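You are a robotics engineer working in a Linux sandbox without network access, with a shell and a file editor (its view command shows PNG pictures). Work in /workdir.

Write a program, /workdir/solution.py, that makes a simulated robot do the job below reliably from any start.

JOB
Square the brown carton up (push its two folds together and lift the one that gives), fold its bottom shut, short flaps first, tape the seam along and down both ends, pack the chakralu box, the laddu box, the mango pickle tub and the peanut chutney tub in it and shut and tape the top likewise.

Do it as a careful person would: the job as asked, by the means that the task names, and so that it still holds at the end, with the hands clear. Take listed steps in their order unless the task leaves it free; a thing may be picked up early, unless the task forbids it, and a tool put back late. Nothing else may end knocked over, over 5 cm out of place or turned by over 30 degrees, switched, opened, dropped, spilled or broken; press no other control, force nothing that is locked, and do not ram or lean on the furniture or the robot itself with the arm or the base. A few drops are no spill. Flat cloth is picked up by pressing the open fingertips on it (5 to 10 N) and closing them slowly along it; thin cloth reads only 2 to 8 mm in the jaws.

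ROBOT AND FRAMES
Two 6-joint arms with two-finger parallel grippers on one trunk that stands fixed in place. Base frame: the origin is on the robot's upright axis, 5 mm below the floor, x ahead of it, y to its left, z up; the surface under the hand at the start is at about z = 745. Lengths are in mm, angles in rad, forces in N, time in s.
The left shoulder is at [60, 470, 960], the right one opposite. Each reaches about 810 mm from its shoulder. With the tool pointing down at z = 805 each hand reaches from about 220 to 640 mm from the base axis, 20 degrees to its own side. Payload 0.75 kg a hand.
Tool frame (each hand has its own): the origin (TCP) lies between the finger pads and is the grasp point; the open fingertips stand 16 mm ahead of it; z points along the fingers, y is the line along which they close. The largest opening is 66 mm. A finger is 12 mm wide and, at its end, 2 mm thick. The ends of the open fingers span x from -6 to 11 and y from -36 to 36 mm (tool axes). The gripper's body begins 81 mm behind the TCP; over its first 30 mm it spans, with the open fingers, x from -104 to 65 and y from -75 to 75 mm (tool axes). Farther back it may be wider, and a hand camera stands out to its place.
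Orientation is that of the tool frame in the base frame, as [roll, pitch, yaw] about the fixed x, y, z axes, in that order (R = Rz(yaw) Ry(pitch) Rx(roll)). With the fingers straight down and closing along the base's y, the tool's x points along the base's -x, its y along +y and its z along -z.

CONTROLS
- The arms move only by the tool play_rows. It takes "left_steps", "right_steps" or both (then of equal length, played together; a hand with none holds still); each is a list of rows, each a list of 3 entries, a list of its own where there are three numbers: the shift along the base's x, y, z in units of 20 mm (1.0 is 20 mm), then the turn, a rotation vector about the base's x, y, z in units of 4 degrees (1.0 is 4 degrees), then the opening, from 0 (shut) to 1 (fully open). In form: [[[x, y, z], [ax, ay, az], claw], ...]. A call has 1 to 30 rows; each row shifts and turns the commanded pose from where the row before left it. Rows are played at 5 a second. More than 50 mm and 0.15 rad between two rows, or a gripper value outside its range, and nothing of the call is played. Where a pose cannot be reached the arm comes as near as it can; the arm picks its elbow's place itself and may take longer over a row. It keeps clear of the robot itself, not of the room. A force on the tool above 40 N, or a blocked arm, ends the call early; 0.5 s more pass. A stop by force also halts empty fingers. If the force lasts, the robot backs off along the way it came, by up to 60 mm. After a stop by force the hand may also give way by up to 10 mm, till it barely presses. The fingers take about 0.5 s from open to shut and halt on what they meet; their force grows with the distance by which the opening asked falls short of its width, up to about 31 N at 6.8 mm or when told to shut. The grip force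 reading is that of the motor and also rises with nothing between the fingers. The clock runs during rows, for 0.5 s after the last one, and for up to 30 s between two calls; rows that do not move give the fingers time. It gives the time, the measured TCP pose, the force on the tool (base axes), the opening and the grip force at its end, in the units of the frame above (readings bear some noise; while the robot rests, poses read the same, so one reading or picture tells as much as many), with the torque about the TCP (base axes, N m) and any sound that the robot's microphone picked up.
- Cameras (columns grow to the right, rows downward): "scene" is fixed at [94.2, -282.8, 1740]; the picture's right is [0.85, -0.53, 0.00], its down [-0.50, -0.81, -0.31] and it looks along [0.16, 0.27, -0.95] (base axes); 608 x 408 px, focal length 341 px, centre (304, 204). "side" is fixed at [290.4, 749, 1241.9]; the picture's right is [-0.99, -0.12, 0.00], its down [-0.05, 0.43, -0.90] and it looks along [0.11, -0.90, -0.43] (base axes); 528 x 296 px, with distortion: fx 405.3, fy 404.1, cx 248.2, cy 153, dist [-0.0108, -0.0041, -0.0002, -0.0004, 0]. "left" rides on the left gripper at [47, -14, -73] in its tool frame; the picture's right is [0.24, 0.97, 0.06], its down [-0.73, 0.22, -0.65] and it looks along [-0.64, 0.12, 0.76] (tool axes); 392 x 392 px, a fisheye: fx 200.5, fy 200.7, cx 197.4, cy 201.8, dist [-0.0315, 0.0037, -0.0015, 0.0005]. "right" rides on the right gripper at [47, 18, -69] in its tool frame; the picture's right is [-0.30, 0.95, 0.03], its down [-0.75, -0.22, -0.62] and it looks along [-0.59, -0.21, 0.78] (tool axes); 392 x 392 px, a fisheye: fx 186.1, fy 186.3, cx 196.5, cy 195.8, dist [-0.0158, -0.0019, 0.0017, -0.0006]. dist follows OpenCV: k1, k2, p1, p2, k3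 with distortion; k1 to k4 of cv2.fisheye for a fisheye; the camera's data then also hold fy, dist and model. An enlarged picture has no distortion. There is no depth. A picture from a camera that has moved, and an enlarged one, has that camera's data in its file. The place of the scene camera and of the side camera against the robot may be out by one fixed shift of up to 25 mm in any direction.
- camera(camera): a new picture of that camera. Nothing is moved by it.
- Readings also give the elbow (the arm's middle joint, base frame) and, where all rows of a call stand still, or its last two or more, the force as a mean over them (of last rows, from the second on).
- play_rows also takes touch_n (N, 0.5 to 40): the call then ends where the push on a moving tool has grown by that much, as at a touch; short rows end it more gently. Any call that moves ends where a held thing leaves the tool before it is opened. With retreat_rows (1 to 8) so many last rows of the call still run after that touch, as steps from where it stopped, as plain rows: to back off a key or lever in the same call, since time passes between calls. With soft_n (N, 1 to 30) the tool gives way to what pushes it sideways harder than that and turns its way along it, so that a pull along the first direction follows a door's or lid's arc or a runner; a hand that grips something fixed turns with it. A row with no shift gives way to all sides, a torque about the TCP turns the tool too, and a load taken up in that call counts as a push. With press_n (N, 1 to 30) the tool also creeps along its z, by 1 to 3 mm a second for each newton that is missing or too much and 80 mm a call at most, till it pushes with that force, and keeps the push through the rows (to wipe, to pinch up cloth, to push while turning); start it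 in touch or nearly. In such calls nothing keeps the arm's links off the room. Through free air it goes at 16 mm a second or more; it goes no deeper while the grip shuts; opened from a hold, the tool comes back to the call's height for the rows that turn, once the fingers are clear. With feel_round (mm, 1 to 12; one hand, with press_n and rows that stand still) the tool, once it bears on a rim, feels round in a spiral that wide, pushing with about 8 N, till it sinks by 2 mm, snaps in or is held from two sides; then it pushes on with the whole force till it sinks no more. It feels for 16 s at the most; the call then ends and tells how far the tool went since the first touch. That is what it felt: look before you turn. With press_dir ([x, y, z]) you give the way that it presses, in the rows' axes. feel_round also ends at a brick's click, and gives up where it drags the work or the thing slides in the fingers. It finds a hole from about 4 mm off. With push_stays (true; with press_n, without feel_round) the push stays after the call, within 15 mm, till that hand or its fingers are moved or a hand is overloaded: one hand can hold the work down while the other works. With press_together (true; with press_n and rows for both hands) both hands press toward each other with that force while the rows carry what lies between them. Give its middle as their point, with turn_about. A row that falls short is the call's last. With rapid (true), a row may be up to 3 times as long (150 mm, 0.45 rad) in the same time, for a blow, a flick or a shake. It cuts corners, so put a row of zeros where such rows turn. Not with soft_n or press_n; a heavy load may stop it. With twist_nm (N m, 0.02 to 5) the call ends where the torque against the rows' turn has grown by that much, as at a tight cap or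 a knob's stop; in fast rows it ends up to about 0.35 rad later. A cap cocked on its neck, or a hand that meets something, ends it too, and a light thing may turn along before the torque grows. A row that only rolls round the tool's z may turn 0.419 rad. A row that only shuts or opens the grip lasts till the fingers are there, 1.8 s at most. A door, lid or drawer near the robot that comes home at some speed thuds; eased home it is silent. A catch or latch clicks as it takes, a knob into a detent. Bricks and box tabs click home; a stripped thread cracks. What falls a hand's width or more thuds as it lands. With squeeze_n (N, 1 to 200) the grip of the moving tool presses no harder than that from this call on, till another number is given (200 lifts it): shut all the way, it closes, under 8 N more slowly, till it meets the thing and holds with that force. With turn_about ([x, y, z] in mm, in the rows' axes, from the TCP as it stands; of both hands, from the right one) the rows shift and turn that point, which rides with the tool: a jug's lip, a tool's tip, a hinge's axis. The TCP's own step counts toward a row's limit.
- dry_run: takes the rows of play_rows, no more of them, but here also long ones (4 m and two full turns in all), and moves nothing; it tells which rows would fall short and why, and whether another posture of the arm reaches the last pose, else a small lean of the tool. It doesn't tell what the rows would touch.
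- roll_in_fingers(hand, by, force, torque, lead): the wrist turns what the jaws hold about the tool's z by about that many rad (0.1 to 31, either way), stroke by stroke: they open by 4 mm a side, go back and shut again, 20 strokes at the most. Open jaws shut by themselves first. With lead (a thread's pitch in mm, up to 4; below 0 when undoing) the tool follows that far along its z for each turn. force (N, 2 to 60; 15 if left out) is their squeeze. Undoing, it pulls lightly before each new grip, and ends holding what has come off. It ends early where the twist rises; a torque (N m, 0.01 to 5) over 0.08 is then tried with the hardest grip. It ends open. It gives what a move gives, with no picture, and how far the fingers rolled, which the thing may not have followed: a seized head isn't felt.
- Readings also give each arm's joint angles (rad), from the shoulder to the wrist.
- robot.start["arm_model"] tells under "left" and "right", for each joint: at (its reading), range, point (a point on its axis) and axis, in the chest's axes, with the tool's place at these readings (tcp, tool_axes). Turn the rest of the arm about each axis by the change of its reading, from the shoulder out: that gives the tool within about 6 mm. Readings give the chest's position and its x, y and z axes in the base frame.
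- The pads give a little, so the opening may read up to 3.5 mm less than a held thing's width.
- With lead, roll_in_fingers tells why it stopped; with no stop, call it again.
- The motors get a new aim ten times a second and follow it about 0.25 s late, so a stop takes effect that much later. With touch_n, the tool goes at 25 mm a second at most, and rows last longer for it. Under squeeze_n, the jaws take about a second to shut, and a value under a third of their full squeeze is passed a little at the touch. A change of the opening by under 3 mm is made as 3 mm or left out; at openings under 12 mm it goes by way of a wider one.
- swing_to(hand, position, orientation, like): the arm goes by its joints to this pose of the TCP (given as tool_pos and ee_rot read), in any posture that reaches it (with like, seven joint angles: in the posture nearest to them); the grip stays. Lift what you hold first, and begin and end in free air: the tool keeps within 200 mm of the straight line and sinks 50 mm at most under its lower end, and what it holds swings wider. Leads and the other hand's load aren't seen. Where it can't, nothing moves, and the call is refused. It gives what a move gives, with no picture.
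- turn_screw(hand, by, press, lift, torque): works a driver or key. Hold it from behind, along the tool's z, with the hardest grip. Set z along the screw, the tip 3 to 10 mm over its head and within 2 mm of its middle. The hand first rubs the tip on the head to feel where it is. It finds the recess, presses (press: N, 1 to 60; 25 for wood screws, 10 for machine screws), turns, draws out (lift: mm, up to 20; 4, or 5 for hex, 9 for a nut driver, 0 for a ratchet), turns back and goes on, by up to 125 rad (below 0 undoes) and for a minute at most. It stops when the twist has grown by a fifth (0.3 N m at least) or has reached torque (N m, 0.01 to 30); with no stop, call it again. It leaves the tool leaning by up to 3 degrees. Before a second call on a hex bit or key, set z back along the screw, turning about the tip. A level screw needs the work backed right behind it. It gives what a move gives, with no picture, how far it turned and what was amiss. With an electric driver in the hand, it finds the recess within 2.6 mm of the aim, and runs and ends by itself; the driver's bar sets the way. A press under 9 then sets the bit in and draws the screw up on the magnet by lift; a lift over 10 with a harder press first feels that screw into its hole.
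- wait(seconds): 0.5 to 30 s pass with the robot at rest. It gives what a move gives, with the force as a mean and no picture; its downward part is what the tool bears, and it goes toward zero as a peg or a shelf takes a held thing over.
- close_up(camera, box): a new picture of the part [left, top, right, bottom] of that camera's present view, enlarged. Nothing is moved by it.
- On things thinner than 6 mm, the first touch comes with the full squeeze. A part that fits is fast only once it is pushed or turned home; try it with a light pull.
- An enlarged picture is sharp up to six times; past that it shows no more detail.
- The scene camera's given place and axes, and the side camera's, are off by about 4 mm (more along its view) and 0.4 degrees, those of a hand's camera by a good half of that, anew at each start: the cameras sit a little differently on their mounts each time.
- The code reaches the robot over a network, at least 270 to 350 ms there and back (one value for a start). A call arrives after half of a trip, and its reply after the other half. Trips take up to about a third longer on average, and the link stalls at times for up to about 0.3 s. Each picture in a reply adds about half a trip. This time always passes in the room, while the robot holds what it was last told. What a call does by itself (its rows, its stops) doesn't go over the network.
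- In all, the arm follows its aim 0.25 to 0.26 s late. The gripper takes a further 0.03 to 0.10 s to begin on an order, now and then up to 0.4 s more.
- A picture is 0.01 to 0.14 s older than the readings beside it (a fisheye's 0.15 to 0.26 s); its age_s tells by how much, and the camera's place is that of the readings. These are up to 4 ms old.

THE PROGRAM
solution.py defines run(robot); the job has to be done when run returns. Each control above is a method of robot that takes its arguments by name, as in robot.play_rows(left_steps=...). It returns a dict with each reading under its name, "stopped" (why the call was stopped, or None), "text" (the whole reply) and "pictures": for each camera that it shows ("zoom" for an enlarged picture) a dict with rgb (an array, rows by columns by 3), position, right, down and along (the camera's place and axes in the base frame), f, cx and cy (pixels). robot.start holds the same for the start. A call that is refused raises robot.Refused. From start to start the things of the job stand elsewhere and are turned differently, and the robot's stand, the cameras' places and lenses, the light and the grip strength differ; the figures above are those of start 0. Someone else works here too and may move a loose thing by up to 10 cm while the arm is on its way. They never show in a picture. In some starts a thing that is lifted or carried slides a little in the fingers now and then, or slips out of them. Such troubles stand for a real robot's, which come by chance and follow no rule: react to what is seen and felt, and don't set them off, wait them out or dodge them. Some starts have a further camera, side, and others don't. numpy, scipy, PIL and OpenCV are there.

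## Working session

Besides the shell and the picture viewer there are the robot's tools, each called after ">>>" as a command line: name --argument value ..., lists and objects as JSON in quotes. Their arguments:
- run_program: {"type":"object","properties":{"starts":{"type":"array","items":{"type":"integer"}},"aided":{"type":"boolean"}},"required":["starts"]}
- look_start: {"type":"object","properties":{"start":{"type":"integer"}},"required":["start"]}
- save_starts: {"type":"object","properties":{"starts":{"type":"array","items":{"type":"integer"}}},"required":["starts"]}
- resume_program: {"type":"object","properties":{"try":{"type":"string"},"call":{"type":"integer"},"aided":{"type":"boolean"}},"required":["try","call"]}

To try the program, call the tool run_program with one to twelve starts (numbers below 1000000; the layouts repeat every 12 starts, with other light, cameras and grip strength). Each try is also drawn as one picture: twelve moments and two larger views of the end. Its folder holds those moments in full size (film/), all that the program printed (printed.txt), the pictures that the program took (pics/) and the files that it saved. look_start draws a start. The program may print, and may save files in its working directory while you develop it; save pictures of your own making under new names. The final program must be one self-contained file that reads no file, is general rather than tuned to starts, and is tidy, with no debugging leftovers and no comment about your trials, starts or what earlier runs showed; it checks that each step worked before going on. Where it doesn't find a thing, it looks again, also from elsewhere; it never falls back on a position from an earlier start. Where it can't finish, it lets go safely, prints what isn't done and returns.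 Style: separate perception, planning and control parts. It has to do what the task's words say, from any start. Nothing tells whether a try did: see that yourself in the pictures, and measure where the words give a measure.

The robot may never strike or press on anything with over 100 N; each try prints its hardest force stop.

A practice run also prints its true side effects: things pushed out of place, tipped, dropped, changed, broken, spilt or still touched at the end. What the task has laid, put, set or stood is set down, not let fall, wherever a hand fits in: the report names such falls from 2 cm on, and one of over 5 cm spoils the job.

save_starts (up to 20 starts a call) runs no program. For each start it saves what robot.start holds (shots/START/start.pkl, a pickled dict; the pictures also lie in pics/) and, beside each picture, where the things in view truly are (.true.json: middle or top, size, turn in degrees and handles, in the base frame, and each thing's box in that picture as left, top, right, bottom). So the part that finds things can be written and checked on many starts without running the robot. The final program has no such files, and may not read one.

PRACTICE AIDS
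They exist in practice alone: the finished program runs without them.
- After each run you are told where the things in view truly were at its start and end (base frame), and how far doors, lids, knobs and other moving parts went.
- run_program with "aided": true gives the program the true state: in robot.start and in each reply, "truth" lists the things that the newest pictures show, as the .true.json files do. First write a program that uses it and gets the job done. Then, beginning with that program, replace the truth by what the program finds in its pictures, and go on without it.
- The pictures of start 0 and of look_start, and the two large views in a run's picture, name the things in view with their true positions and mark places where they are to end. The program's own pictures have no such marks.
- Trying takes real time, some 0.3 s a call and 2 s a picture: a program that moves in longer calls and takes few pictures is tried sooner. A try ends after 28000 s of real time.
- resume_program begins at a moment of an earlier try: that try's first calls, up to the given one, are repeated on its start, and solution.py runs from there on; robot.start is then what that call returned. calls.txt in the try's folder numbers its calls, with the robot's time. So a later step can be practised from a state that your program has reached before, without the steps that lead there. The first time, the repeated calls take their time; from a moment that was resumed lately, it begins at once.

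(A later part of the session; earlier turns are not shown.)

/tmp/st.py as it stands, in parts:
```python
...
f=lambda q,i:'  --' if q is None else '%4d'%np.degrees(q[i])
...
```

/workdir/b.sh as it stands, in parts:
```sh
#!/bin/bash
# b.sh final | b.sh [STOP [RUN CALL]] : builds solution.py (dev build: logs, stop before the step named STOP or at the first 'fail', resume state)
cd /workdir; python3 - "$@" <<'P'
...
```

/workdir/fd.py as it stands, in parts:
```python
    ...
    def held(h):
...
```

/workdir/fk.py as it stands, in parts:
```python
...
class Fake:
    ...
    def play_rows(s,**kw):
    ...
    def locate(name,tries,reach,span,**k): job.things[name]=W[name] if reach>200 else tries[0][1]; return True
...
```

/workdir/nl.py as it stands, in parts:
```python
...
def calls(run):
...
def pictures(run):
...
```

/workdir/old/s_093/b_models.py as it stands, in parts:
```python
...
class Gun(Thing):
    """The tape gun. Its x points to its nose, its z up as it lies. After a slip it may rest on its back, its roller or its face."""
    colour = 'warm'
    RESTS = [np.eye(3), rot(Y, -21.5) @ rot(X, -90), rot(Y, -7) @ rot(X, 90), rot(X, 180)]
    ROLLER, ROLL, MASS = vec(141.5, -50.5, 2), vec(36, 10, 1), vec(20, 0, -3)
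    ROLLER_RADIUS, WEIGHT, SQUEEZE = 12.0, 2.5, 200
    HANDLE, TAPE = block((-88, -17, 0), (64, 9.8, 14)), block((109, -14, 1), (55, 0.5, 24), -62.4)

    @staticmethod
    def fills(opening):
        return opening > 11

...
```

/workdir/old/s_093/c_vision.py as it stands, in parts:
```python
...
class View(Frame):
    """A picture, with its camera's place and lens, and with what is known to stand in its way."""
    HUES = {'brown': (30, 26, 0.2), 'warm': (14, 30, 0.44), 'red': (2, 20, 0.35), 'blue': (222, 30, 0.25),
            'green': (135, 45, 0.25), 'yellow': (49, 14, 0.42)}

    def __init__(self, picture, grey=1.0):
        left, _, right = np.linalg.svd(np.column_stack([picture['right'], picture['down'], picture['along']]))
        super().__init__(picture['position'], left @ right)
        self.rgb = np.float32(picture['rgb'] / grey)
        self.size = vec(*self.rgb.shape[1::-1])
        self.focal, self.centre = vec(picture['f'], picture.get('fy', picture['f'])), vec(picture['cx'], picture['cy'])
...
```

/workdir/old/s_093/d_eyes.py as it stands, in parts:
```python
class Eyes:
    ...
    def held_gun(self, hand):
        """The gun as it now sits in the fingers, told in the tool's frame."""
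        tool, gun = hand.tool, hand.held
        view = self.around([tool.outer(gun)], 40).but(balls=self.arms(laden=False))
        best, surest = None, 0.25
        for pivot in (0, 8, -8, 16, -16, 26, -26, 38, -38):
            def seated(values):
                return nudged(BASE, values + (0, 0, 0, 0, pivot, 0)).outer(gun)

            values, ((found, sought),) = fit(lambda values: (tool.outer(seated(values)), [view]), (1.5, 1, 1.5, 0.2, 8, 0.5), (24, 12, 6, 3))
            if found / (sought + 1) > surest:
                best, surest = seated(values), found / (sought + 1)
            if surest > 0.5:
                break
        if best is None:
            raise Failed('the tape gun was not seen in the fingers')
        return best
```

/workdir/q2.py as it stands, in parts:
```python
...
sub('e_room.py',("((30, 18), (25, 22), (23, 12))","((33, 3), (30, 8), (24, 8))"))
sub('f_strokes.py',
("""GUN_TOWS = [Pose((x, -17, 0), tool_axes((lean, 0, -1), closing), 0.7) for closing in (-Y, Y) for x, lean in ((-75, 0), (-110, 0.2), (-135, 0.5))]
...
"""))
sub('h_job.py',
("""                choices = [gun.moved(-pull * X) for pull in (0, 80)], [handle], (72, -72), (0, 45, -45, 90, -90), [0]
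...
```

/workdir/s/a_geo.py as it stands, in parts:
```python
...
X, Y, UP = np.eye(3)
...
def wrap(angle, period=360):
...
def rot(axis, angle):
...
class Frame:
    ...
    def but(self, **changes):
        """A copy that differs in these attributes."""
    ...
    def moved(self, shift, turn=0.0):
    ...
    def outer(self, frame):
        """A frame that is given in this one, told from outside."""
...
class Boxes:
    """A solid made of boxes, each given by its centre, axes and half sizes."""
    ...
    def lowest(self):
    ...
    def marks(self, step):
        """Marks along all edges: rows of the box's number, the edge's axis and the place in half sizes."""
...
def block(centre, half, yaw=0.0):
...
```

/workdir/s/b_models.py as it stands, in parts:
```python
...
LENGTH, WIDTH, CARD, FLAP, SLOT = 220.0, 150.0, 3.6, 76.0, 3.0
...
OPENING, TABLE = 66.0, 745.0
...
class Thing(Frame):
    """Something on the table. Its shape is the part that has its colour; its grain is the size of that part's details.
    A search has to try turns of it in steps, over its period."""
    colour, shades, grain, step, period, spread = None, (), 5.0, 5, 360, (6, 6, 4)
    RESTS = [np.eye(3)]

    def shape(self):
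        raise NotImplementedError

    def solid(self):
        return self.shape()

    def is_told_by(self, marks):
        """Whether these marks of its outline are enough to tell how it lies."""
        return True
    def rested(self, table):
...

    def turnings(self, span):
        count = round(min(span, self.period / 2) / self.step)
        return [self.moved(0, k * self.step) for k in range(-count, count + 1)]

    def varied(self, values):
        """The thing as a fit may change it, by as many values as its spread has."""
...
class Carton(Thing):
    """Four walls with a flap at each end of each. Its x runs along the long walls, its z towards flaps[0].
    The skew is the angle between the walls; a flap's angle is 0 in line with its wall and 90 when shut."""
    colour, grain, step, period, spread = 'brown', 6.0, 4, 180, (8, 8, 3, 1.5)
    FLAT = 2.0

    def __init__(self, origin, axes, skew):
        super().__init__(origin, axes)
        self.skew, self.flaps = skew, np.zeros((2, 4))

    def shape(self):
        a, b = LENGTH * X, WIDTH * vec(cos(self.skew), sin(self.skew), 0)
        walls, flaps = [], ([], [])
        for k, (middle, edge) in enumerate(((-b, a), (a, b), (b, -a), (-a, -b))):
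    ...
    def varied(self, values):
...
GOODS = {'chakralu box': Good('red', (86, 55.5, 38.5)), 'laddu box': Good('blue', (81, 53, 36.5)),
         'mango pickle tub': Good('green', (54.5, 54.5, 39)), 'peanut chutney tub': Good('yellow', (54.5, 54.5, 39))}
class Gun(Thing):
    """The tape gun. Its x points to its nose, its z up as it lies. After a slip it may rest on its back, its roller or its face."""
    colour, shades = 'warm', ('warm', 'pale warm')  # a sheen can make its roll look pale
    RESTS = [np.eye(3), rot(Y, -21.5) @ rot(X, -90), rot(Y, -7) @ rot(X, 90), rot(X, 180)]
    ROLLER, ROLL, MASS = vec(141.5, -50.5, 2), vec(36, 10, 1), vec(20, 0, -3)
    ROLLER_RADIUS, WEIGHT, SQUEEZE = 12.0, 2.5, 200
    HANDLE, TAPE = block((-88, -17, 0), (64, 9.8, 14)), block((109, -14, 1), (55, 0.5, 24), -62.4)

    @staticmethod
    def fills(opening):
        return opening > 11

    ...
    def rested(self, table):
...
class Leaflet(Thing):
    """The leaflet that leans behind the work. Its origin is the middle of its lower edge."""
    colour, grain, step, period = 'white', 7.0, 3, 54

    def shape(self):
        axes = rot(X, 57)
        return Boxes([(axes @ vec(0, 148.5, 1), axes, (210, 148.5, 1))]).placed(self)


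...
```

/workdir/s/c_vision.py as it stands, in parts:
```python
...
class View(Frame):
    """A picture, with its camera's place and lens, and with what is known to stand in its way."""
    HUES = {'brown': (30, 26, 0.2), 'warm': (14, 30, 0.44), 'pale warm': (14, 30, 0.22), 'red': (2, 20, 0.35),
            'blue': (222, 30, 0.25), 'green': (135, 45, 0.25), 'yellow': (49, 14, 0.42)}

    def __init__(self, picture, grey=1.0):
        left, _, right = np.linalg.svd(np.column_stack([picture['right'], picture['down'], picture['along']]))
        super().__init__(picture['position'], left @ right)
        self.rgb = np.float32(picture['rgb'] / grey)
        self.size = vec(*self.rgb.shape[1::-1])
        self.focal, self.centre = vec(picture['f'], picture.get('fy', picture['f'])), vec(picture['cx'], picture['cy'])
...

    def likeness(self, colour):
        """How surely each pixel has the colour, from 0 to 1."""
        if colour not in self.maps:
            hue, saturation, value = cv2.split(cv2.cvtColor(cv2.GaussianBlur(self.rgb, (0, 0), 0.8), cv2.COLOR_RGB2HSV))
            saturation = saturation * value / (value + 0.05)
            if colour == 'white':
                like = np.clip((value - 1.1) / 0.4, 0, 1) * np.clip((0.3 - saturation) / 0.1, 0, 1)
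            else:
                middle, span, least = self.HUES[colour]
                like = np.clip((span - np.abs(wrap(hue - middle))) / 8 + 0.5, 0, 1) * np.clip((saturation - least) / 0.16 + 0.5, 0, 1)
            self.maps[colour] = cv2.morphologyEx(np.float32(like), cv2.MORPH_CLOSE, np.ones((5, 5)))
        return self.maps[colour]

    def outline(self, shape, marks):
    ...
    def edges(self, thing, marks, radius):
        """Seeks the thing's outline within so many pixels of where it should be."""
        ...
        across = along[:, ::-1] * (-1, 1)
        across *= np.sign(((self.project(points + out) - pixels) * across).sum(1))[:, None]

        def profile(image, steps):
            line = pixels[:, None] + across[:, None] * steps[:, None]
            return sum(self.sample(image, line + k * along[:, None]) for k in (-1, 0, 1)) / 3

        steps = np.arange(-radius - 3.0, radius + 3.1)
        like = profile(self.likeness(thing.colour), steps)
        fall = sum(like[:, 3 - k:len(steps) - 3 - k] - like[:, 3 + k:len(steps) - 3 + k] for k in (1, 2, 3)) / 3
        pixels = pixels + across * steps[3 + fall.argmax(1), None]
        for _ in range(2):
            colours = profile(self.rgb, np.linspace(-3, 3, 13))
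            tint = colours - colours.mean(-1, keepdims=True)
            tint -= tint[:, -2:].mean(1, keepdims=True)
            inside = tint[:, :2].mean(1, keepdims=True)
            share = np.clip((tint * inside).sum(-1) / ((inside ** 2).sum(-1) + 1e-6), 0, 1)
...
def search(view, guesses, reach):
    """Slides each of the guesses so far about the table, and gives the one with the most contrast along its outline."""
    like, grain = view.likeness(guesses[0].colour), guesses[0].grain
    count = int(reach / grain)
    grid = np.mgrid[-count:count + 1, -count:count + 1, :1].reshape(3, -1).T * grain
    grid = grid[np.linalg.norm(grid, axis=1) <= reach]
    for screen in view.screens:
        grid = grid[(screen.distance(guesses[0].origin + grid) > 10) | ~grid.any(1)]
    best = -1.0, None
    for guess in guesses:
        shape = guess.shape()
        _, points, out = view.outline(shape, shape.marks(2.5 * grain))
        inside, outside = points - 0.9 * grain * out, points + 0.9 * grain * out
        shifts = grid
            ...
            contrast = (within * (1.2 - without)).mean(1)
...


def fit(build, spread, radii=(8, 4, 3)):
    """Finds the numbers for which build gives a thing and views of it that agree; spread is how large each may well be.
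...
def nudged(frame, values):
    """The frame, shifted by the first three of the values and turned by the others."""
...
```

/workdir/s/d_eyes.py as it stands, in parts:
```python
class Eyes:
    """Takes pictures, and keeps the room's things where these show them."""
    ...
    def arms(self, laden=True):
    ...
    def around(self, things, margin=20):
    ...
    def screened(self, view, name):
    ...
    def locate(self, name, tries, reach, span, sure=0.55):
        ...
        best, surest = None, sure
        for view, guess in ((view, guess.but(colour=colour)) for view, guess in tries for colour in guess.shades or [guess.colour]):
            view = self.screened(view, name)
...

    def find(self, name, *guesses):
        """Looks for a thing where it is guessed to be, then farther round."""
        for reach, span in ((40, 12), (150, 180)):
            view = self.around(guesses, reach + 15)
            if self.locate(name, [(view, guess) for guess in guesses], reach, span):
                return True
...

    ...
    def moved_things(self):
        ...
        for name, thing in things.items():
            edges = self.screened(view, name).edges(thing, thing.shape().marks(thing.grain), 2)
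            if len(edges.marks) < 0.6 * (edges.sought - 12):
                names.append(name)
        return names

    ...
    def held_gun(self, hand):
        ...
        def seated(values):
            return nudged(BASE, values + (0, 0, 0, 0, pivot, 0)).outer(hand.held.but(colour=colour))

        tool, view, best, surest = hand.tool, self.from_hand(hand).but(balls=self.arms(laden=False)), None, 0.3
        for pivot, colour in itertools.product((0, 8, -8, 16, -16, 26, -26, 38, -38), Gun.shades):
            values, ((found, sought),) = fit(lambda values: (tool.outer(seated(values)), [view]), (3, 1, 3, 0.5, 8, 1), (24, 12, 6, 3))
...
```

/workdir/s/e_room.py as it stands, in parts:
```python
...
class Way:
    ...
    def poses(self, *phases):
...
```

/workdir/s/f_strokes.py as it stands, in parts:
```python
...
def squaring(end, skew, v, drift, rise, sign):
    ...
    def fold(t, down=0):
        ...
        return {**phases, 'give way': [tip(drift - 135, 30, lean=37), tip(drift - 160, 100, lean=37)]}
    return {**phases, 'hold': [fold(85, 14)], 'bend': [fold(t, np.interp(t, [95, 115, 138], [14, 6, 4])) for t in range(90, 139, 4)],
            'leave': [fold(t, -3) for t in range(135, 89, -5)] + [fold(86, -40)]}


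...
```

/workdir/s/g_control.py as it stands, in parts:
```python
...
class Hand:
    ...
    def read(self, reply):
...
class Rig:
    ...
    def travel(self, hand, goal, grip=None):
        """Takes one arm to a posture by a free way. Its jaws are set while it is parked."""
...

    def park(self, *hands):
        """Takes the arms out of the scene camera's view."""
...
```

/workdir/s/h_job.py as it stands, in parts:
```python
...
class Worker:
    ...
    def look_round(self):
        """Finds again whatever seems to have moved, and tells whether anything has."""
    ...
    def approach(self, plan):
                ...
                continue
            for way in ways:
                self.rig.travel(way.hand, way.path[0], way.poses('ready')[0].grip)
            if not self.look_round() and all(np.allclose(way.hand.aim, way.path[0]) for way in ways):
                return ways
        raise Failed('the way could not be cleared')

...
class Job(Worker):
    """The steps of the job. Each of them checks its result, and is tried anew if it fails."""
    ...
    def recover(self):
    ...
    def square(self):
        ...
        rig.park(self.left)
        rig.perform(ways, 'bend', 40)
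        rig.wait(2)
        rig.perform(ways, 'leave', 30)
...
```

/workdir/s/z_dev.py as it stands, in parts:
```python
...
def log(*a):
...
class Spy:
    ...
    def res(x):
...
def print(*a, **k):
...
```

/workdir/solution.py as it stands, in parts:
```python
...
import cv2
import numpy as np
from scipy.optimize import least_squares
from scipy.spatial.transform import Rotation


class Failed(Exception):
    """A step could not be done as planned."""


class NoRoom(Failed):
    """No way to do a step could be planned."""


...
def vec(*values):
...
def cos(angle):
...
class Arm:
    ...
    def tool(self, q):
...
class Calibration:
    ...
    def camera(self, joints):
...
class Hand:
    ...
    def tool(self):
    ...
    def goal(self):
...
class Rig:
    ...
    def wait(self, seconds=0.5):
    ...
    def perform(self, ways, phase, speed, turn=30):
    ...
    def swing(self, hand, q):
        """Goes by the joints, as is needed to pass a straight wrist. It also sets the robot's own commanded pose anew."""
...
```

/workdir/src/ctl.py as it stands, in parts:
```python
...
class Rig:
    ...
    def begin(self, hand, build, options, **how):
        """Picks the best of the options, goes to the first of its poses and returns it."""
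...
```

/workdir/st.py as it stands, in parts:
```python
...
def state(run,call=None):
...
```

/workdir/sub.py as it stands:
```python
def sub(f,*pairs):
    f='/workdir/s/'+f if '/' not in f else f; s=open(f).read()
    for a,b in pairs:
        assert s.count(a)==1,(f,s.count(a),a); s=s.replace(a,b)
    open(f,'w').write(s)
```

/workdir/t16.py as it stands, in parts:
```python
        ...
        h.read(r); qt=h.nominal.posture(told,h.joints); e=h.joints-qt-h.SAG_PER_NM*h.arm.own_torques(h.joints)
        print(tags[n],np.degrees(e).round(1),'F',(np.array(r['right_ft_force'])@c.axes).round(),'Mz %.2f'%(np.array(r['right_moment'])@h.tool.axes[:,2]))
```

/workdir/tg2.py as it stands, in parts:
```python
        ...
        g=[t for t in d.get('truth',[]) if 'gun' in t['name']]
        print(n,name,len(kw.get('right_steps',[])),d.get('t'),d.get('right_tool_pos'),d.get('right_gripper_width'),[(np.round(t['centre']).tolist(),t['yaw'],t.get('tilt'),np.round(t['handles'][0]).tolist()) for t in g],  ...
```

View /workdir/v/m.png

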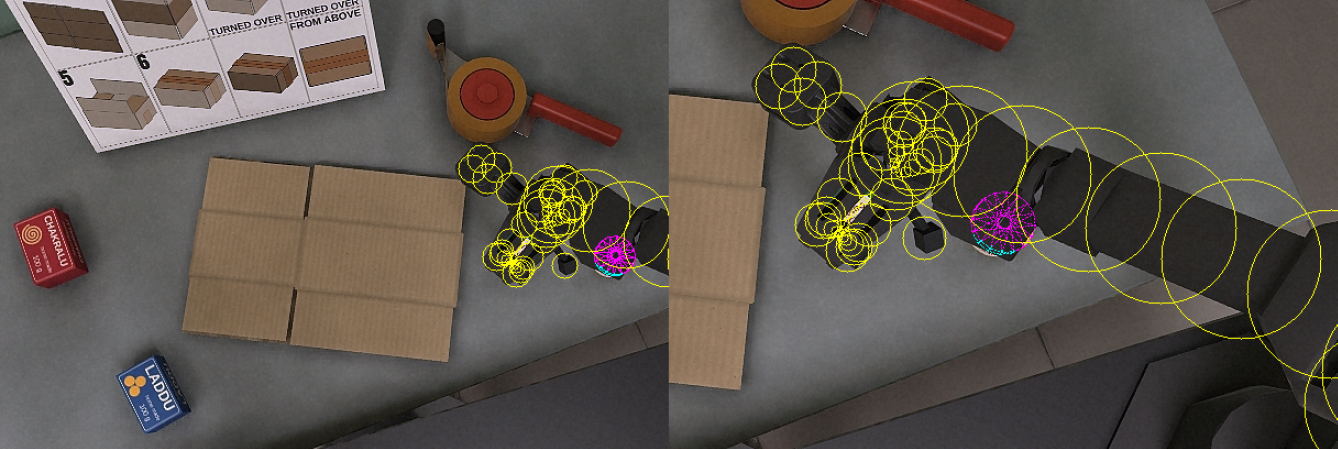

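```bash
cd /workdir && cat > e1.py <<'E'
import sys; sys.path.insert(0,'/workdir')
from sub import sub
sub('b_models.py',
('''    A search has to try turns of it in steps, over its period."""
    colour, shades, grain, step, period, spread = None, (), 5.0, 5, 360, (6, 6, 4)
    RESTS = [np.eye(3)]
''','''    A search has to try turns of it in steps, over its period, and also paler shades, as a sheen or blurred print washes a colour out."""
    colour, shade, grain, step, period, spread = None, 1.0, 5.0, 5, 360, (6, 6, 4)
    RESTS, SHADES = [np.eye(3)], (1.0, 0.5)
'''),
('''    def turnings(self, span):''','''    def shadings(self):
        return [self.but(shade=shade) for shade in self.SHADES]

    def turnings(self, span):'''),
('''    FLAT = 2.0
''','''    FLAT, SHADES = 2.0, (1.0,)
'''),
('''    def shape(self):
        a, b = LENGTH''','''    def shape(self):
        """What is seen through the standing carton lies in its brown shadow, and counts as part of it."""
        walls = self.solid()
        floor = block((*self.origin[:2], walls.lowest() + 1), (LENGTH / 2 + 1, WIDTH / 2 + 1, 0.5), self.yaw)
        return walls if self.roll else Boxes([*walls, *floor])

    def solid(self):
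        a, b = LENGTH'''),
('''    colour, shades = 'warm', ('warm', 'pale warm')  # a sheen can make its roll look pale
''','''    colour = 'warm'
'''),
('''    colour, grain, step, period = 'white', 7.0, 3, 54
''','''    colour, grain, step, period = 'white', 7.0, 3, 54
    SHADES = 1.0, 0.6, 0.3
'''))
sub('c_vision.py',
("""'warm': (14, 30, 0.44), 'pale warm': (14, 30, 0.22), 'red'""","""'warm': (14, 30, 0.44), 'red'"""),
('''    def likeness(self, colour):
        """How surely each pixel has the colour, from 0 to 1."""
        if colour not in self.maps:
            hue, saturation, value = cv2.split(cv2.cvtColor(cv2.GaussianBlur(self.rgb, (0, 0), 0.8), cv2.COLOR_RGB2HSV))
            saturation = saturation * value / (value + 0.05)
            if colour == 'white':
                like = np.clip((value - 1.1) / 0.4, 0, 1) * np.clip((0.3 - saturation) / 0.1, 0, 1)
            else:
                middle, span, least = self.HUES[colour]
                like = np.clip((span - np.abs(wrap(hue - middle))) / 8 + 0.5, 0, 1) * np.clip((saturation - least) / 0.16 + 0.5, 0, 1)
            self.maps[colour] = cv2.morphologyEx(np.float32(like), cv2.MORPH_CLOSE, np.ones((5, 5)))
        return self.maps[colour]
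''','''    def likeness(self, thing):
        """How surely each pixel has the thing's colour, from 0 to 1."""
        key = colour, shade = thing.colour, thing.shade
        if key not in self.maps:
            hue, saturation, value = cv2.split(cv2.cvtColor(cv2.GaussianBlur(self.rgb, (0, 0), 0.8), cv2.COLOR_RGB2HSV))
            if colour == 'white':
                like = np.clip((value * (1 - saturation) - 1) / (0.5 * shade) - 0.6, 0, 1)
            else:
                middle, span, least = self.HUES[colour]
                strength = saturation * value / (value + 0.05) - least * shade
                like = np.clip((span - np.abs(wrap(hue - middle))) / 8 + 0.5, 0, 1) * np.clip(strength / 0.16 + 0.5, 0, 1)
            self.maps[key] = cv2.morphologyEx(np.float32(like), cv2.MORPH_CLOSE, np.ones((5, 5)))
        return self.maps[key]
'''),
("like = profile(self.likeness(thing.colour), steps)","like = profile(self.likeness(thing), steps)"),
("view.likeness(guesses[0].colour), guesses[0].grain","view.likeness(guesses[0]), guesses[0].grain"))
sub('d_eyes.py',
("for view, guess in ((view, guess.but(colour=colour)) for view, guess in tries for colour in guess.shades or [guess.colour]):",
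 "for view, guess in ((view, shaded) for view, guess in tries for shaded in guess.shadings()):"),
('''        for reach, span in ((40, 12), (150, 180)):
            view = self.around(guesses, reach + 15)
            if self.locate(name, [(view, guess) for guess in guesses], reach, span):''',
'''        for reach, span, sure in ((40, 12, 0.55), (150, 180, 0.7)):
            view = self.around(guesses, reach + 15)
            if self.locate(name, [(view, guess) for guess in guesses], reach, span, sure):'''),
('''            edges = self.screened(view, name).edges(thing, thing.shape().marks(thing.grain), 2)
            if len(edges.marks) < 0.6 * (edges.sought - 12):
''','''            sights = (self.screened(view, name).edges(shaded, thing.shape().marks(thing.grain), 2) for shaded in thing.shadings())
            if all(len(edges.marks) < 0.6 * (edges.sought - 12) for edges in sights):
'''),
("outer(hand.held.but(colour=colour))","outer(gun)"),
("for pivot, colour in itertools.product((0, 8, -8, 16, -16, 26, -26, 38, -38), Gun.shades):","for pivot, gun in itertools.product((0, 8, -8, 16, -16, 26, -26, 38, -38), hand.held.shadings()):"))
sub('h_job.py',
('''            for way in ways:
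                self.rig.travel(way.hand, way.path[0], way.poses('ready')[0].grip)
            if not self.look_round() and all(np.allclose(way.hand.aim, way.path[0]) for way in ways):
                return ways
''','''            self.rig.begin(ways)
            if not self.look_round():
                self.rig.begin(ways)  # the hands may have made way for the look
                return ways
'''))
sub('g_control.py',
('''    def park(self, *hands):''','''    def begin(self, ways):
        for way in ways:
            self.travel(way.hand, way.path[0], way.poses('ready')[0].grip)

    def park(self, *hands):'''))
E
python3 e1.py; grep -n 'shape()' s/*.py fk.py | grep -v 'def ' | cut -c1-170
cat > t33.py <<'E'
# re-score logged sightings with the present code
from st import *
import re
want=sys.argv[1]; out=[]
for run in sorted(glob.glob('/workdir/runs/%s_start*'%sys.argv[2])):
    job,n,conv=state(run,190); P={x[0]:x for x in pictures(run)}; L=open(run+'/log.txt').read().split('\n'); res=[]
    def view(call):
        n,cam,p,last,T=P[call]
        for h in job.rig.hands: h.read(last)
        v=View(dict(p,rgb=np.array(Image.open(p['file']).convert('RGB'))),job.eyes.greys[cam])
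        return nudged(v,job.eyes.offsets*(call>20)).but(balls=job.eyes.arms()) if cam=='scene' else None
    for t in job.things.values(): t.__dict__.pop('colour') if isinstance(t,(Gun,Carton,Leaflet)) and 'colour' in t.__dict__ else 0
    if want=='leaflet':
        l=next(l for l in L if 'see leaflet' in l); call=int(l.split()[0][1:]); job.things.clear(); fits=[]
        v=view(call)
        for g in Leaflet((690,0,TABLE),rot(UP,-90)).shadings():
            g=search(v,g.turnings(180),280); x,c=fit(lambda x:(g.varied(x),[v]),g.spread); res+=[g.origin[:2].round(),'%.2f'%(c[0,0]/(c[0,1]+10))]
        print(run[-11:],l[17:70],*res)
    elif want=='goods':
        c0=int(next(l for l in L if 'see tape' in l).split()[0][1:]); tiles=[(m,view(c0-5+k)) for k,m in enumerate(Eyes.TILES)]; known=dict(job.things)
        for name in GOODS: job.things.pop(name,None)
        for name,g in GOODS.items():
            g=job.MIDDLE.outer(g).rested(job.room.table); R_=[]
            for m,v in tiles:
                v=job.eyes.screened(v,name)
                for s in g.moved((m-g.origin)*(1,1,0)).shadings():
                    s=search(v,s.turnings(180),260); x,c=fit(lambda x:(s.varied(x),[v]),s.spread); R_.append((c[0,0]/(c[0,1]+10),s.varied(x)))
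            k=known[name]; good=[r for r in R_ if math.dist(r[1].origin,k.origin)<8]; bad=[r for r in R_ if math.dist(r[1].origin,k.origin)>=8]
            b=max(good,key=lambda r:r[0],default=(0,k)); res+=['| %.2f s%.1f d%.1f bad %.2f'%(b[0],b[1].shade,math.dist(b[1].origin,k.origin),max([r[0] for r in bad],default=0))]; job.things[name]=k
        print(run[-11:],*res,flush=True)
    else:
        for l in L:
            m=re.match(r'#(\d+)\s+see carton \[(.*?)\] (\S+) roll 0 skew (\d+) \| err.*?skew \d+ (\[\[.*\]\]) \[(\d+), (\d+)\] r(40|150)',l)
            if not m: continue
            c=Carton(np.array(m[2].split(),float),rot(UP,float(m[3])),float(m[4])); f=np.array(eval(m[5]),float); f[f<0]=0
            if f[0].max()>85 and f[0,[0,2]].max()>85: f[0]=90
            elif f[0,[0,2]].max()>40: f[0,[1,3]]=80
            if c.origin[2]<job.room.table+80: f[1]=90
            c.flaps=f; v=view(int(m[1])); x,k=fit(lambda x:(c.varied(x),[v]),c.spread); res.append((int(m[6])/(int(m[7])+10),k[0,0]/(k[0,1]+10),np.hypot(*x[:2]),abs(x[2]),int(m[1])))
        if res: a=np.array(res); print(run[-11:],len(a),'old min %.2f new min %.2f (#%d) med %.2f shift max %.1f turn %.1f'%(a[:,0].min(),a[:,1].min(),a[a[:,1].argmin(),4],np.median(a[:,1]),a[:,2].max(),a[:,3].max()))
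E
(python3 t33.py leaflet '09[137]' > /tmp/a.txt 2>&1; python3 t33.py carton '09[37]' >/tmp/b.txt 2>&1) & timeout 550 python3 t33.py goods '097' > /tmp/c.txt 2>&1; wait; cat /tmp/a.txt /tmp/b.txt /tmp/c.txt | cut -c1-190
```

```text
s/b_models.py:29:        return self.shape()
s/c_vision.py:75:        shape = thing.shape()
s/c_vision.py:122:        shape = guess.shape()
s/c_vision.py:140:    marks = thing.shape().marks(thing.grain)
s/c_vision.py:146:            shape = trial.shape()
s/d_eyes.py:43:            if found / (sought + 10) > surest and thing.is_told_by(view.edges(thing, thing.shape().marks(thing.grain), 2).marks):
s/d_eyes.py:70:            sights = (self.screened(view, name).edges(shaded, thing.shape().marks(thing.grain), 2) for shaded in thing.shadings())
s/d_eyes.py:84:            shape = carton.folded(flap, angle).shape()
s/z_dev.py:35:        P = c.shape().centres[k]; Q = np.array([T[PANELS[i]]['centre'] for i in k], float)
091_start36 [724.8  24.8 745. ] -97.1 [144, 213] r280 [725.  28.] 0.65 [725.  28.] 0.65 [725.  21.] 0.65
091_start37 [678.7   2.5 745. ] -90.7 [169, 202] r280 [676.   7.] 0.80 [676.   7.] 0.80 [676.   7.] 0.80
091_start38 [684.5 -99.4 745. ] -96.9 [162, 204] r280 [683. -98.] 0.76 [683. -98.] 0.76 [683. -98.] 0.76
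091_start39 [ 634.8 -121.6  745. ] -88.9 [162, 204] r280 [ 634. -126.] 0.77 [ 634. -126.] 0.76 [ 634. -119.] 0.76
091_start40 [621.5  19.1 745. ] -88.3 [115, 142] r280 [627.  14.] 0.57 [620.  14.] 0.76 [620.  14.] 0.76
091_start41 [711.7  22.2 745. ] -79.5 [163, 204] r280 [711.  28.] 0.66 [711.  21.] 0.77 [711.  21.] 0.76
091_start42 [672.7  54.9 745. ] -93.8 [92, 145] r280 [683.  49.] 0.34 [676.  49.] 0.60 [676.  49.] 0.59
091_start43 [656.2 -42.8 745. ] -83.5 [90, 114] r280 [662. -42.] 0.73 [655. -42.] 0.73 [655. -42.] 0.73
091_start44 [655.  -33.6 745. ] -79.8 [204, 208] r280 [655. -35.] 0.93 [655. -35.] 0.93 [655. -35.] 0.94
091_start45 [648.3 -25.1 745. ] -89.1 [90, 119] r280 [823.  56.] 0.00 [648. -21.] 0.42 [648. -21.] 0.69
091_start46 [658.6  18.5 745. ] -92.7 [181, 194] r280 [662.  21.] 0.88 [662.  21.] 0.89 [655.  21.] 0.89
091_start47 [699.  144.1 745. ] -88.8 [201, 246] r280 [697. 147.] 0.80 [697. 147.] 0.79 [697. 147.] 0.79
093_start48 [726.7   5.3 745. ] -96.6 [162, 204] r280 [725.   7.] 0.72 [725.   7.] 0.76 [725.   7.] 0.76
093_start49 [674.1  -2.8 745. ] -90.5 [177, 197] r280 [676.  -7.] 0.85 [676.  -7.] 0.87 [676.  -7.] 0.85
093_start50 [667.8 -76.4 745. ] -96.7 [88, 108] r280 [669. -77.] 0.75 [669. -77.] 0.75 [669. -77.] 0.75
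093_start51 [ 624.2 -121.   745. ] -88.6 [162, 204] r280 [ 627. -119.] 0.76 [ 627. -119.] 0.76 [ 627. -119.] 0.76
093_start52 [617.8  34.2 745. ] -88.4 [188, 208] r280 [620.  42.] 0.87 [620.  35.] 0.87 [620.  35.] 0.86
093_start53 [690.   23.9 745. ] -79.1 [99, 119] r280 [795.  98.] 0.04 [690.  21.] 0.73 [690.  21.] 0.76
093_start54 [647.6  71.7 745. ] -93.4 [149, 174] r280 [648.  70.] 0.86 [648.  70.] 0.84 [648.  70.] 0.78
093_start55 [640.7 -49.5 745. ] -84.0 [137, 150] r280 [641. -49.] 0.85 [641. -49.] 0.85 [641. -49.] 0.86
093_start56 [664.6 -45.4 745. ] -80.1 [147, 165] r280 [662. -42.] 0.90 [662. -42.] 0.87 [662. -42.] 0.84
093_start57 [620.8  -1.7 745. ] -88.7 [171, 189] r280 [620.   0.] 0.00 [620.   0.] 0.72 [620.   0.] 0.86
093_start58 [670.4  -4.5 745. ] -92.6 [210, 246] r280 [669.   0.] 0.76 [669.   0.] 0.81 [669.   0.] 0.82
093_start59 [677.6 123.6 745. ] -88.6 [144, 175] r280 [676. 133.] 0.78 [676. 126.] 0.78 [676. 126.] 0.77
097_start60 NOT FOUND [114, 204] r280 [732.  21.] 0.53 [732.  21.] 0.53 [732.  28.] 0.53
097_start61 [663.3  -3.4 745. ] -90.9 [140, 157] r280 [662.  -7.] 0.56 [662.  -7.] 0.84 [662.  -7.] 0.83
097_start62 [665.1 -72.3 745. ] -96.4 [162, 204] r280 [662. -77.] 0.76 [662. -77.] 0.76 [662. -77.] 0.76
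097_start63 [ 616.9 -101.6  745. ] -88.3 [146, 177] r280 [ 620. -105.] 0.78 [ 620. -105.] 0.78 [ 620. -105.] 0.78
097_start64 [632.7  23.3 745. ] -88.1 [109, 139] r280 [634.  28.] 0.57 [634.  28.] 0.73 [634.  28.] 0.73
097_start65 [689.1  16.2 745. ] -79.7 [200, 214] r280 [690.  21.] 0.70 [690.  21.] 0.89 [690.  14.] 0.89
097_start66 [660.2  68.7 745. ] -93.9 [83, 119] r280 [662.  70.] 0.64 [655.  70.] 0.64 [655.  70.] 0.64
097_start67 [648.7 -51.1 745. ] -83.5 [204, 246] r280 [648. -56.] 0.80 [648. -56.] 0.80 [648. -56.] 0.80
097_start68 [666.3 -19.3 745. ] -80.8 [219, 246] r280 [669. -21.] 0.90 [669. -21.] 0.90 [669. -21.] 0.86
097_start69 [635.    3.4 745. ] -88.5 [114, 122] r280 [641.   7.] 0.80 [634.   7.] 0.86 [634.   7.] 0.86
097_start70 [659.8   0.7 745. ] -91.8 [163, 180] r280 [662.   0.] 0.86 [662.   0.] 0.86 [662.   0.] 0.86
097_start71 [679.1 126.3 745. ] -88.3 [85, 119] r280 [683. 126.] 0.63 [676. 126.] 0.66 [676. 126.] 0.66
093_start48 14 old min 0.78 new min 0.87 (#293) med 0.90 shift max 1.0 turn 0.5
093_start49 13 old min 0.69 new min 0.70 (#675) med 0.84 shift max 1.0 turn 0.4
093_start50 14 old min 0.78 new min 0.77 (#208) med 0.92 shift max 0.9 turn 0.1
093_start51 12 old min 0.69 new min 0.71 (#297) med 0.84 shift max 1.4 turn 0.9
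093_start52 13 old min 0.69 new min 0.70 (#378) med 0.77 shift max 0.9 turn 0.6
093_start53 15 old min 0.67 new min 0.73 (#924) med 0.82 shift max 1.3 turn 0.7
093_start54 11 old min 0.65 new min 0.64 (#372) med 0.84 shift max 0.9 turn 0.6
093_start55 15 old min 0.57 new min 0.71 (#214) med 0.82 shift max 2.7 turn 1.0
093_start56 12 old min 0.74 new min 0.83 (#278) med 0.93 shift max 0.4 turn 0.3
093_start57 11 old min 0.74 new min 0.72 (#326) med 0.80 shift max 1.2 turn 0.5
093_start59 15 old min 0.56 new min 0.56 (#388) med 0.83 shift max 0.6 turn 0.1
097_start60 11 old min 0.67 new min 0.71 (#199) med 0.84 shift max 2.6 turn 0.9
097_start61 12 old min 0.69 new min 0.72 (#571) med 0.84 shift max 2.8 turn 1.0
097_start62 12 old min 0.65 new min 0.79 (#377) med 0.89 shift max 1.4 turn 0.6
097_start63 12 old min 0.66 new min 0.71 (#426) med 0.85 shift max 2.7 turn 1.0
097_start64 15 old min 0.73 new min 0.74 (#906) med 0.80 shift max 1.9 turn 0.4
097_start65 13 old min 0.74 new min 0.81 (#785) med 0.88 shift max 1.4 turn 0.8
097_start67 13 old min 0.67 new min 0.76 (#212) med 0.86 shift max 2.1 turn 0.7
097_start68 11 old min 0.67 new min 0.74 (#311) med 0.88 shift max 0.5 turn 0.2
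097_start69 13 old min 0.74 new min 0.74 (#208) med 0.83 shift max 0.4 turn 0.3
097_start70 12 old min 0.64 new min 0.59 (#380) med 0.89 shift max 3.0 turn 0.8
097_start60 | 0.90 s1.0 d0.5 bad 0.30 | 0.89 s0.5 d1.4 bad 0.00 | 0.87 s0.5 d0.7 bad 0.21 | 0.00 s1.0 d0.0 bad 0.88
097_start61 | 0.90 s1.0 d0.7 bad 0.35 | 0.00 s1.0 d0.0 bad 0.79 | 0.88 s1.0 d0.2 bad 0.00 | 0.86 s1.0 d0.7 bad 0.23
097_start62 | 0.00 s1.0 d0.0 bad 0.90 | 0.88 s0.5 d1.2 bad 0.00 | 0.87 s0.5 d0.6 bad 0.00 | 0.86 s1.0 d0.9 bad 0.11
097_start63 | 0.90 s1.0 d0.3 bad 0.23 | 0.77 s0.5 d1.3 bad 0.55 | 0.86 s0.5 d0.6 bad 0.38 | 0.88 s1.0 d0.7 bad 0.21
097_start64 | 0.00 s1.0 d0.0 bad 0.90 | 0.74 s0.5 d0.7 bad 0.18 | 0.86 s0.5 d0.5 bad 0.06 | 0.86 s1.0 d0.6 bad 0.09
097_start65 | 0.00 s1.0 d0.0 bad 0.92 | 0.85 s0.5 d0.5 bad 0.11 | 0.90 s1.0 d0.1 bad 0.05 | 0.89 s1.0 d0.1 bad 0.46
097_start66 | 0.90 s1.0 d0.2 bad 0.24 | 0.82 s0.5 d0.1 bad 0.43 | 0.88 s1.0 d0.3 bad 0.51 | 0.85 s1.0 d0.1 bad 0.04
097_start67 | 0.00 s1.0 d0.0 bad 0.90 | 0.82 s0.5 d0.6 bad 0.10 | 0.87 s0.5 d0.6 bad 0.01 | 0.86 s1.0 d0.5 bad 0.00
097_start68 | 0.90 s1.0 d0.8 bad 0.45 | 0.81 s0.5 d1.0 bad 0.00 | 0.86 s1.0 d0.6 bad 0.12 | 0.00 s1.0 d0.0 bad 0.88
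097_start69 | 0.00 s1.0 d0.0 bad 0.90 | 0.89 s1.0 d1.5 bad 0.38 | 0.86 s1.0 d0.7 bad 0.37 | 0.88 s1.0 d0.4 bad 0.32
097_start70 | 0.90 s1.0 d0.3 bad 0.35 | 0.89 s0.5 d0.4 bad 0.24 | 0.87 s1.0 d0.5 bad 0.33 | 0.00 s1.0 d0.0 bad 0.86
097_start71 | 0.90 s1.0 d0.8 bad 0.42 | 0.74 s0.5 d1.0 bad 0.02 | 0.87 s1.0 d0.4 bad 0.14 | 0.86 s1.0 d0.3 bad 0.28
```

```bash
cd /workdir && python3 - <<'E'
from nl import *
C={c[0]:c for c in calls('runs/097_start71')}
rows=[[np.round(r[0],4).tolist(),np.round(r[1],4).tolist(),r[2]] for r in C[193][2]['right_steps']]
open('solution.py','w').write('''import numpy as np
ROWS=%r
def run(robot):
    f=open('log.txt','w')
    def show(r,k):
        T={t['name'].replace('brown carton ',''):t for t in r.get('truth') or []}
        print(k,np.round(r['right_tool_pos'],1),np.round(r['right_ft_force'],1),[(n,T[n]['centre'],T[n].get('now')) for n in ('right wall','back wall') if n in T],file=f,flush=True)
    show(robot.wait(seconds=0.5),0); robot.camera(camera='right')
    for k in range(0,14,2):
        show(robot.play_rows(right_steps=ROWS[k:k+2]),k+2)
        if k in (0,2,4,6): robot.camera(camera='right')
'''%rows)
print(np.array([r[0] for r in rows]).T*20)
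for s in range(60,72):
    if s==66: continue
    L=open(f'runs/097_start{s}/log.txt').read().split('\n'); n=int(next(l for l in L if ' hold r' in l).split()[0][1:]); C={c[0]:c for c in calls(f'runs/097_start{s}')}
    print(s,[np.round(C[k][3]['right_ft_force']).tolist() for k in (n-1,n,n+1,n+2)])
E
```

```text
[[ 2.6 -1.1 -1.  -1.  -1.  -1.  -1.6 -1.8 -1.4 -0.9 -0.9 -0.9 -0.9 -0.9 -0.8 -0.8 -0.8 -0.8 -0.8 -0.8 -0.7 -0.7 -0.7 -0.7 -0.6 -0.6]
 [ 7.9  5.9  5.1  5.1  5.1  5.1  4.9  4.8  4.9  5.   4.9  4.9  4.8  4.8  4.7  4.7  4.5  4.5  4.3  4.3  4.1  4.1  3.9  3.9  3.6  3.6]
 [ 4.5  0.  -0.1 -0.1  0.1  0.1 -0.  -0.1 -0.3 -0.3 -0.6 -0.6 -1.  -1.  -1.8 -1.8 -2.2 -2.2 -2.5 -2.5 -2.8 -2.8 -3.1 -3.1 -3.5 -3.5]]
60 [[-6.0, -8.0, 2.0], [-1.0, -7.0, 29.0], [0.0, -3.0, 24.0], [1.0, -3.0, 22.0]]
61 [[-7.0, -9.0, 2.0], [-1.0, -3.0, 21.0], [0.0, -2.0, 20.0], [1.0, -0.0, 19.0]]
62 [[-10.0, -9.0, 2.0], [-0.0, -3.0, 17.0], [0.0, -2.0, 16.0], [1.0, -2.0, 16.0]]
63 [[-8.0, -7.0, 4.0], [-2.0, -2.0, 22.0], [-2.0, -2.0, 21.0], [-1.0, -1.0, 21.0]]
64 [[-10.0, -10.0, 2.0], [-5.0, -5.0, 18.0], [-3.0, -5.0, 18.0], [-4.0, -4.0, 17.0]]
65 [[-10.0, -9.0, 0.0], [2.0, -3.0, 20.0], [1.0, -0.0, 18.0], [2.0, -1.0, 16.0]]
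67 [[-7.0, -10.0, 4.0], [-1.0, -8.0, 27.0], [-1.0, -3.0, 20.0], [-2.0, -2.0, 20.0]]
68 [[-10.0, -8.0, 2.0], [-1.0, -5.0, 20.0], [-3.0, -4.0, 18.0], [-3.0, -4.0, 17.0]]
69 [[-7.0, -8.0, 3.0], [-2.0, -8.0, 28.0], [-1.0, -2.0, 22.0], [2.0, 0.0, 21.0]]
70 [[-9.0, -6.0, 2.0], [1.0, -3.0, 22.0], [2.0, -3.0, 23.0], [2.0, -2.0, 20.0]]
71 [[-12.0, -9.0, 1.0], [3.0, -3.0, 21.0], [3.0, -1.0, 18.0], [3.0, -1.0, 16.0]]
```

>>> resume_program --try "097_start71" --call 192 --aided true

```text
start 71: the program ran to its end; ended at 414 s after 13 calls; force stops 0; side effects: parcel right is still touched; picture: runs/098_start71/film.png
truly, at the start (base frame, mm): brown carton middle [446.0, 51.0, 744.0], turned -79.0 degrees; chakralu box middle [569.0, 262.0, 762.0], turned -157.0 degrees; brown carton inside top [402.0, 43.0, 820.0], turned -79.0 degrees; laddu box middle [435.0, 315.0, 760.0], turned -155.0 degrees; mango pickle tub middle [531.0, -264.0, 761.0], turned -56.0 degrees; peanut chutney tub middle [350.0, -313.0, 761.0], turned -83.0 degrees; brown carton back bottom flap middle [386.0, -113.0, 753.0], turned to 0.0 degrees (shut 90.0, open 0.0); brown carton back wall middle [474.0, -96.0, 753.0], turned to 178.0 degrees (shut 90.0, open 0.0); brown carton back top flap middle [561.0, -80.0, 753.0], turned to 0.0 degrees (shut 90.0, open 0.0); brown carton front bottom flap middle [359.0, 35.0, 744.0], turned to 0.0 degrees (shut 90.0, open 0.0); brown carton left bottom flap middle [356.0, 70.0, 750.0], turned to 0.0 degrees (shut 90.0, open 0.0); brown carton left wall middle [440.0, 85.0, 750.0], turned to 2.0 degrees (shut 90.0, open 0.0); brown carton front top flap middle [533.0, 67.0, 744.0], turned to 0.0 degrees (shut 90.0, open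 0.0); brown carton left top flap middle [523.0, 101.0, 750.0], turned to 0.0 degrees (shut 90.0, open 0.0); red tape gun middle [482.0, -432.0, 771.0], turned -3.0 degrees
truly, at the end (base frame, mm): brown carton middle [461.0, -13.0, 744.0], turned -78.0 degrees; chakralu box middle [569.0, 262.0, 762.0], turned -157.0 degrees; brown carton inside top [417.0, -22.0, 820.0], turned -78.0 degrees; laddu box middle [435.0, 315.0, 760.0], turned -155.0 degrees; mango pickle tub middle [612.0, -309.0, 761.0], turned -56.0 degrees; peanut chutney tub middle [350.0, -313.0, 761.0], turned -83.0 degrees; brown carton right wall middle [477.0, -91.0, 814.0], turned to 115.0 degrees (shut 90.0, open 0.0); brown carton right bottom flap middle [394.0, -108.0, 814.0], turned to -0.0 degrees (shut 90.0, open 0.0); brown carton back wall middle [448.0, 50.0, 883.0], turned to 65.0 degrees (shut 90.0, open 0.0); brown carton right top flap middle [560.0, -74.0, 814.0], turned to -0.0 degrees (shut 90.0, open 0.0); brown carton back bottom flap middle [361.0, 32.0, 883.0], turned to 0.0 degrees (shut 90.0, open 0.0); brown carton back top flap middle [535.0, 67.0, 883.0], turned to 0.0 degrees (shut 90.0, open 0.0); brown carton front bottom flap middle [374.0, -31.0, 744.0], turned to 0.0 degrees (shut 90.0, open 0.0); brown carton front top flap middle [548.0, 5.0, 744.0], turned to 0.0 degrees (shut 90.0, open 0.0); brown carton left wall middle [432.0, 128.0, 813.0], turned to 115.0 degrees (shut 90.0, open 0.0); brown carton left bottom flap middle [349.0, 111.0, 813.0], turned to 0.0 degrees (shut 90.0, open 0.0)
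truly, parts that move: brown carton back bottom flap turns from 90 (shut) to 0 (open) degrees: 0 at the start, 0 to 0 on the way, 0 at the end; brown carton back wall turns from 90 (shut) to 0 (open) degrees: 178 at the start, 65 to 178 on the way, 65 at the end; brown carton back top flap turns from 90 (shut) to 0 (open) degrees: 0 at the start, 0 to 0 on the way, 0 at the end; brown carton front bottom flap turns from 90 (shut) to 0 (open) degrees: 0 at the start, 0 to 0 on the way, 0 at the end; brown carton left bottom flap turns from 90 (shut) to 0 (open) degrees: 0 at the start, 0 to 0 on the way, 0 at the end; brown carton left wall turns from 90 (shut) to 0 (open) degrees: 2 at the start, 2 to 115 on the way, 115 at the end; brown carton front top flap turns from 90 (shut) to 0 (open) degrees: 0 at the start, 0 to 0 on the way, 0 at the end; brown carton left top flap turns from 90 (shut) to 0 (open) degrees: 0 at the start, 0 to 0 on the way, 0 at the end
```

```bash
cd /workdir && cat > e1.py <<'E'
import sys; sys.path.insert(0,'/workdir')
from sub import sub
sub('f_strokes.py',
('''    return {**phases, 'hold': [fold(85, 14)], 'bend': [fold(t, np.interp(t, [95, 115, 138], [14, 6, 4])) for t in range(90, 139, 4)],
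            'leave': [fold(t, -3) for t in range(135, 89, -5)] + [fold(86, -40)]}
''','''    bend = [fold(t, np.interp(t, [95, 115, 138], [14, 6, 4])) for t in range(90, 139, 4)]
    return {**phases, 'hold': [fold(85, 14)], 'bend': bend[:3], 'bend on': bend[3:], 'leave': [fold(t, -3) for t in range(135, 89, -5)] + [fold(86, -40)]}
'''))
sub('h_job.py',
('''        rig.perform(ways, 'bend', 40)
''','''        rig.perform(ways, 'bend', 15)
        if self.right.tool.origin[2] < self.right.goal.origin[2] + 6:
            raise Failed('the fingertips slid off the raised fold')
        rig.perform(ways, 'bend on', 30)
'''))
E
python3 e1.py; cat b.sh; ./b.sh 'short flaps' 097_start71 140; cat >> solution.py <<'E'
_do = Job.do
def do(job):
    c = job.carton
    job.outcomes = [c.but(skew=s, origin=vec(462, -17 - 75 * cos(s), 0)).rested(job.room.table) for s in (88, 78, 98, 66, 54, 42, 30, 15, 2)]
    for h in job.rig.hands: h.read(D['spy'].start); h.aim = h.joints; h.grip = 0.0; job.rig.swing(h, h.aim)
    job.recover(); _do(job)
Job.do = do
E
```

```text
#!/bin/bash
# b.sh final | b.sh [STOP [RUN CALL]] : builds solution.py (dev build: logs, stop before the step named STOP or at the first 'fail', resume state)
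cd /workdir; python3 - "$@" <<'P'
import sys,glob,base64
a=sys.argv[1:]; s='\n\n'.join(open(f).read() for f in sorted(glob.glob('s/[a-h]_*.py')))
if a[:1]!=['final']:
    s+='\n\n'+open('s/z_dev.py').read()
    if a and a[0]: s+='STOP = %r\n'%a[0]
    if len(a)>1: s+='STATE = %r\n'%base64.b64encode(open(glob.glob(f'runs/{a[1]}*/state_{a[2]}.pkl')[0],'rb').read()).decode()
compile(s,'solution.py','exec'); open('solution.py','w').write(s); print(len(s.split('\n')),'lines')
P
2190 lines
```

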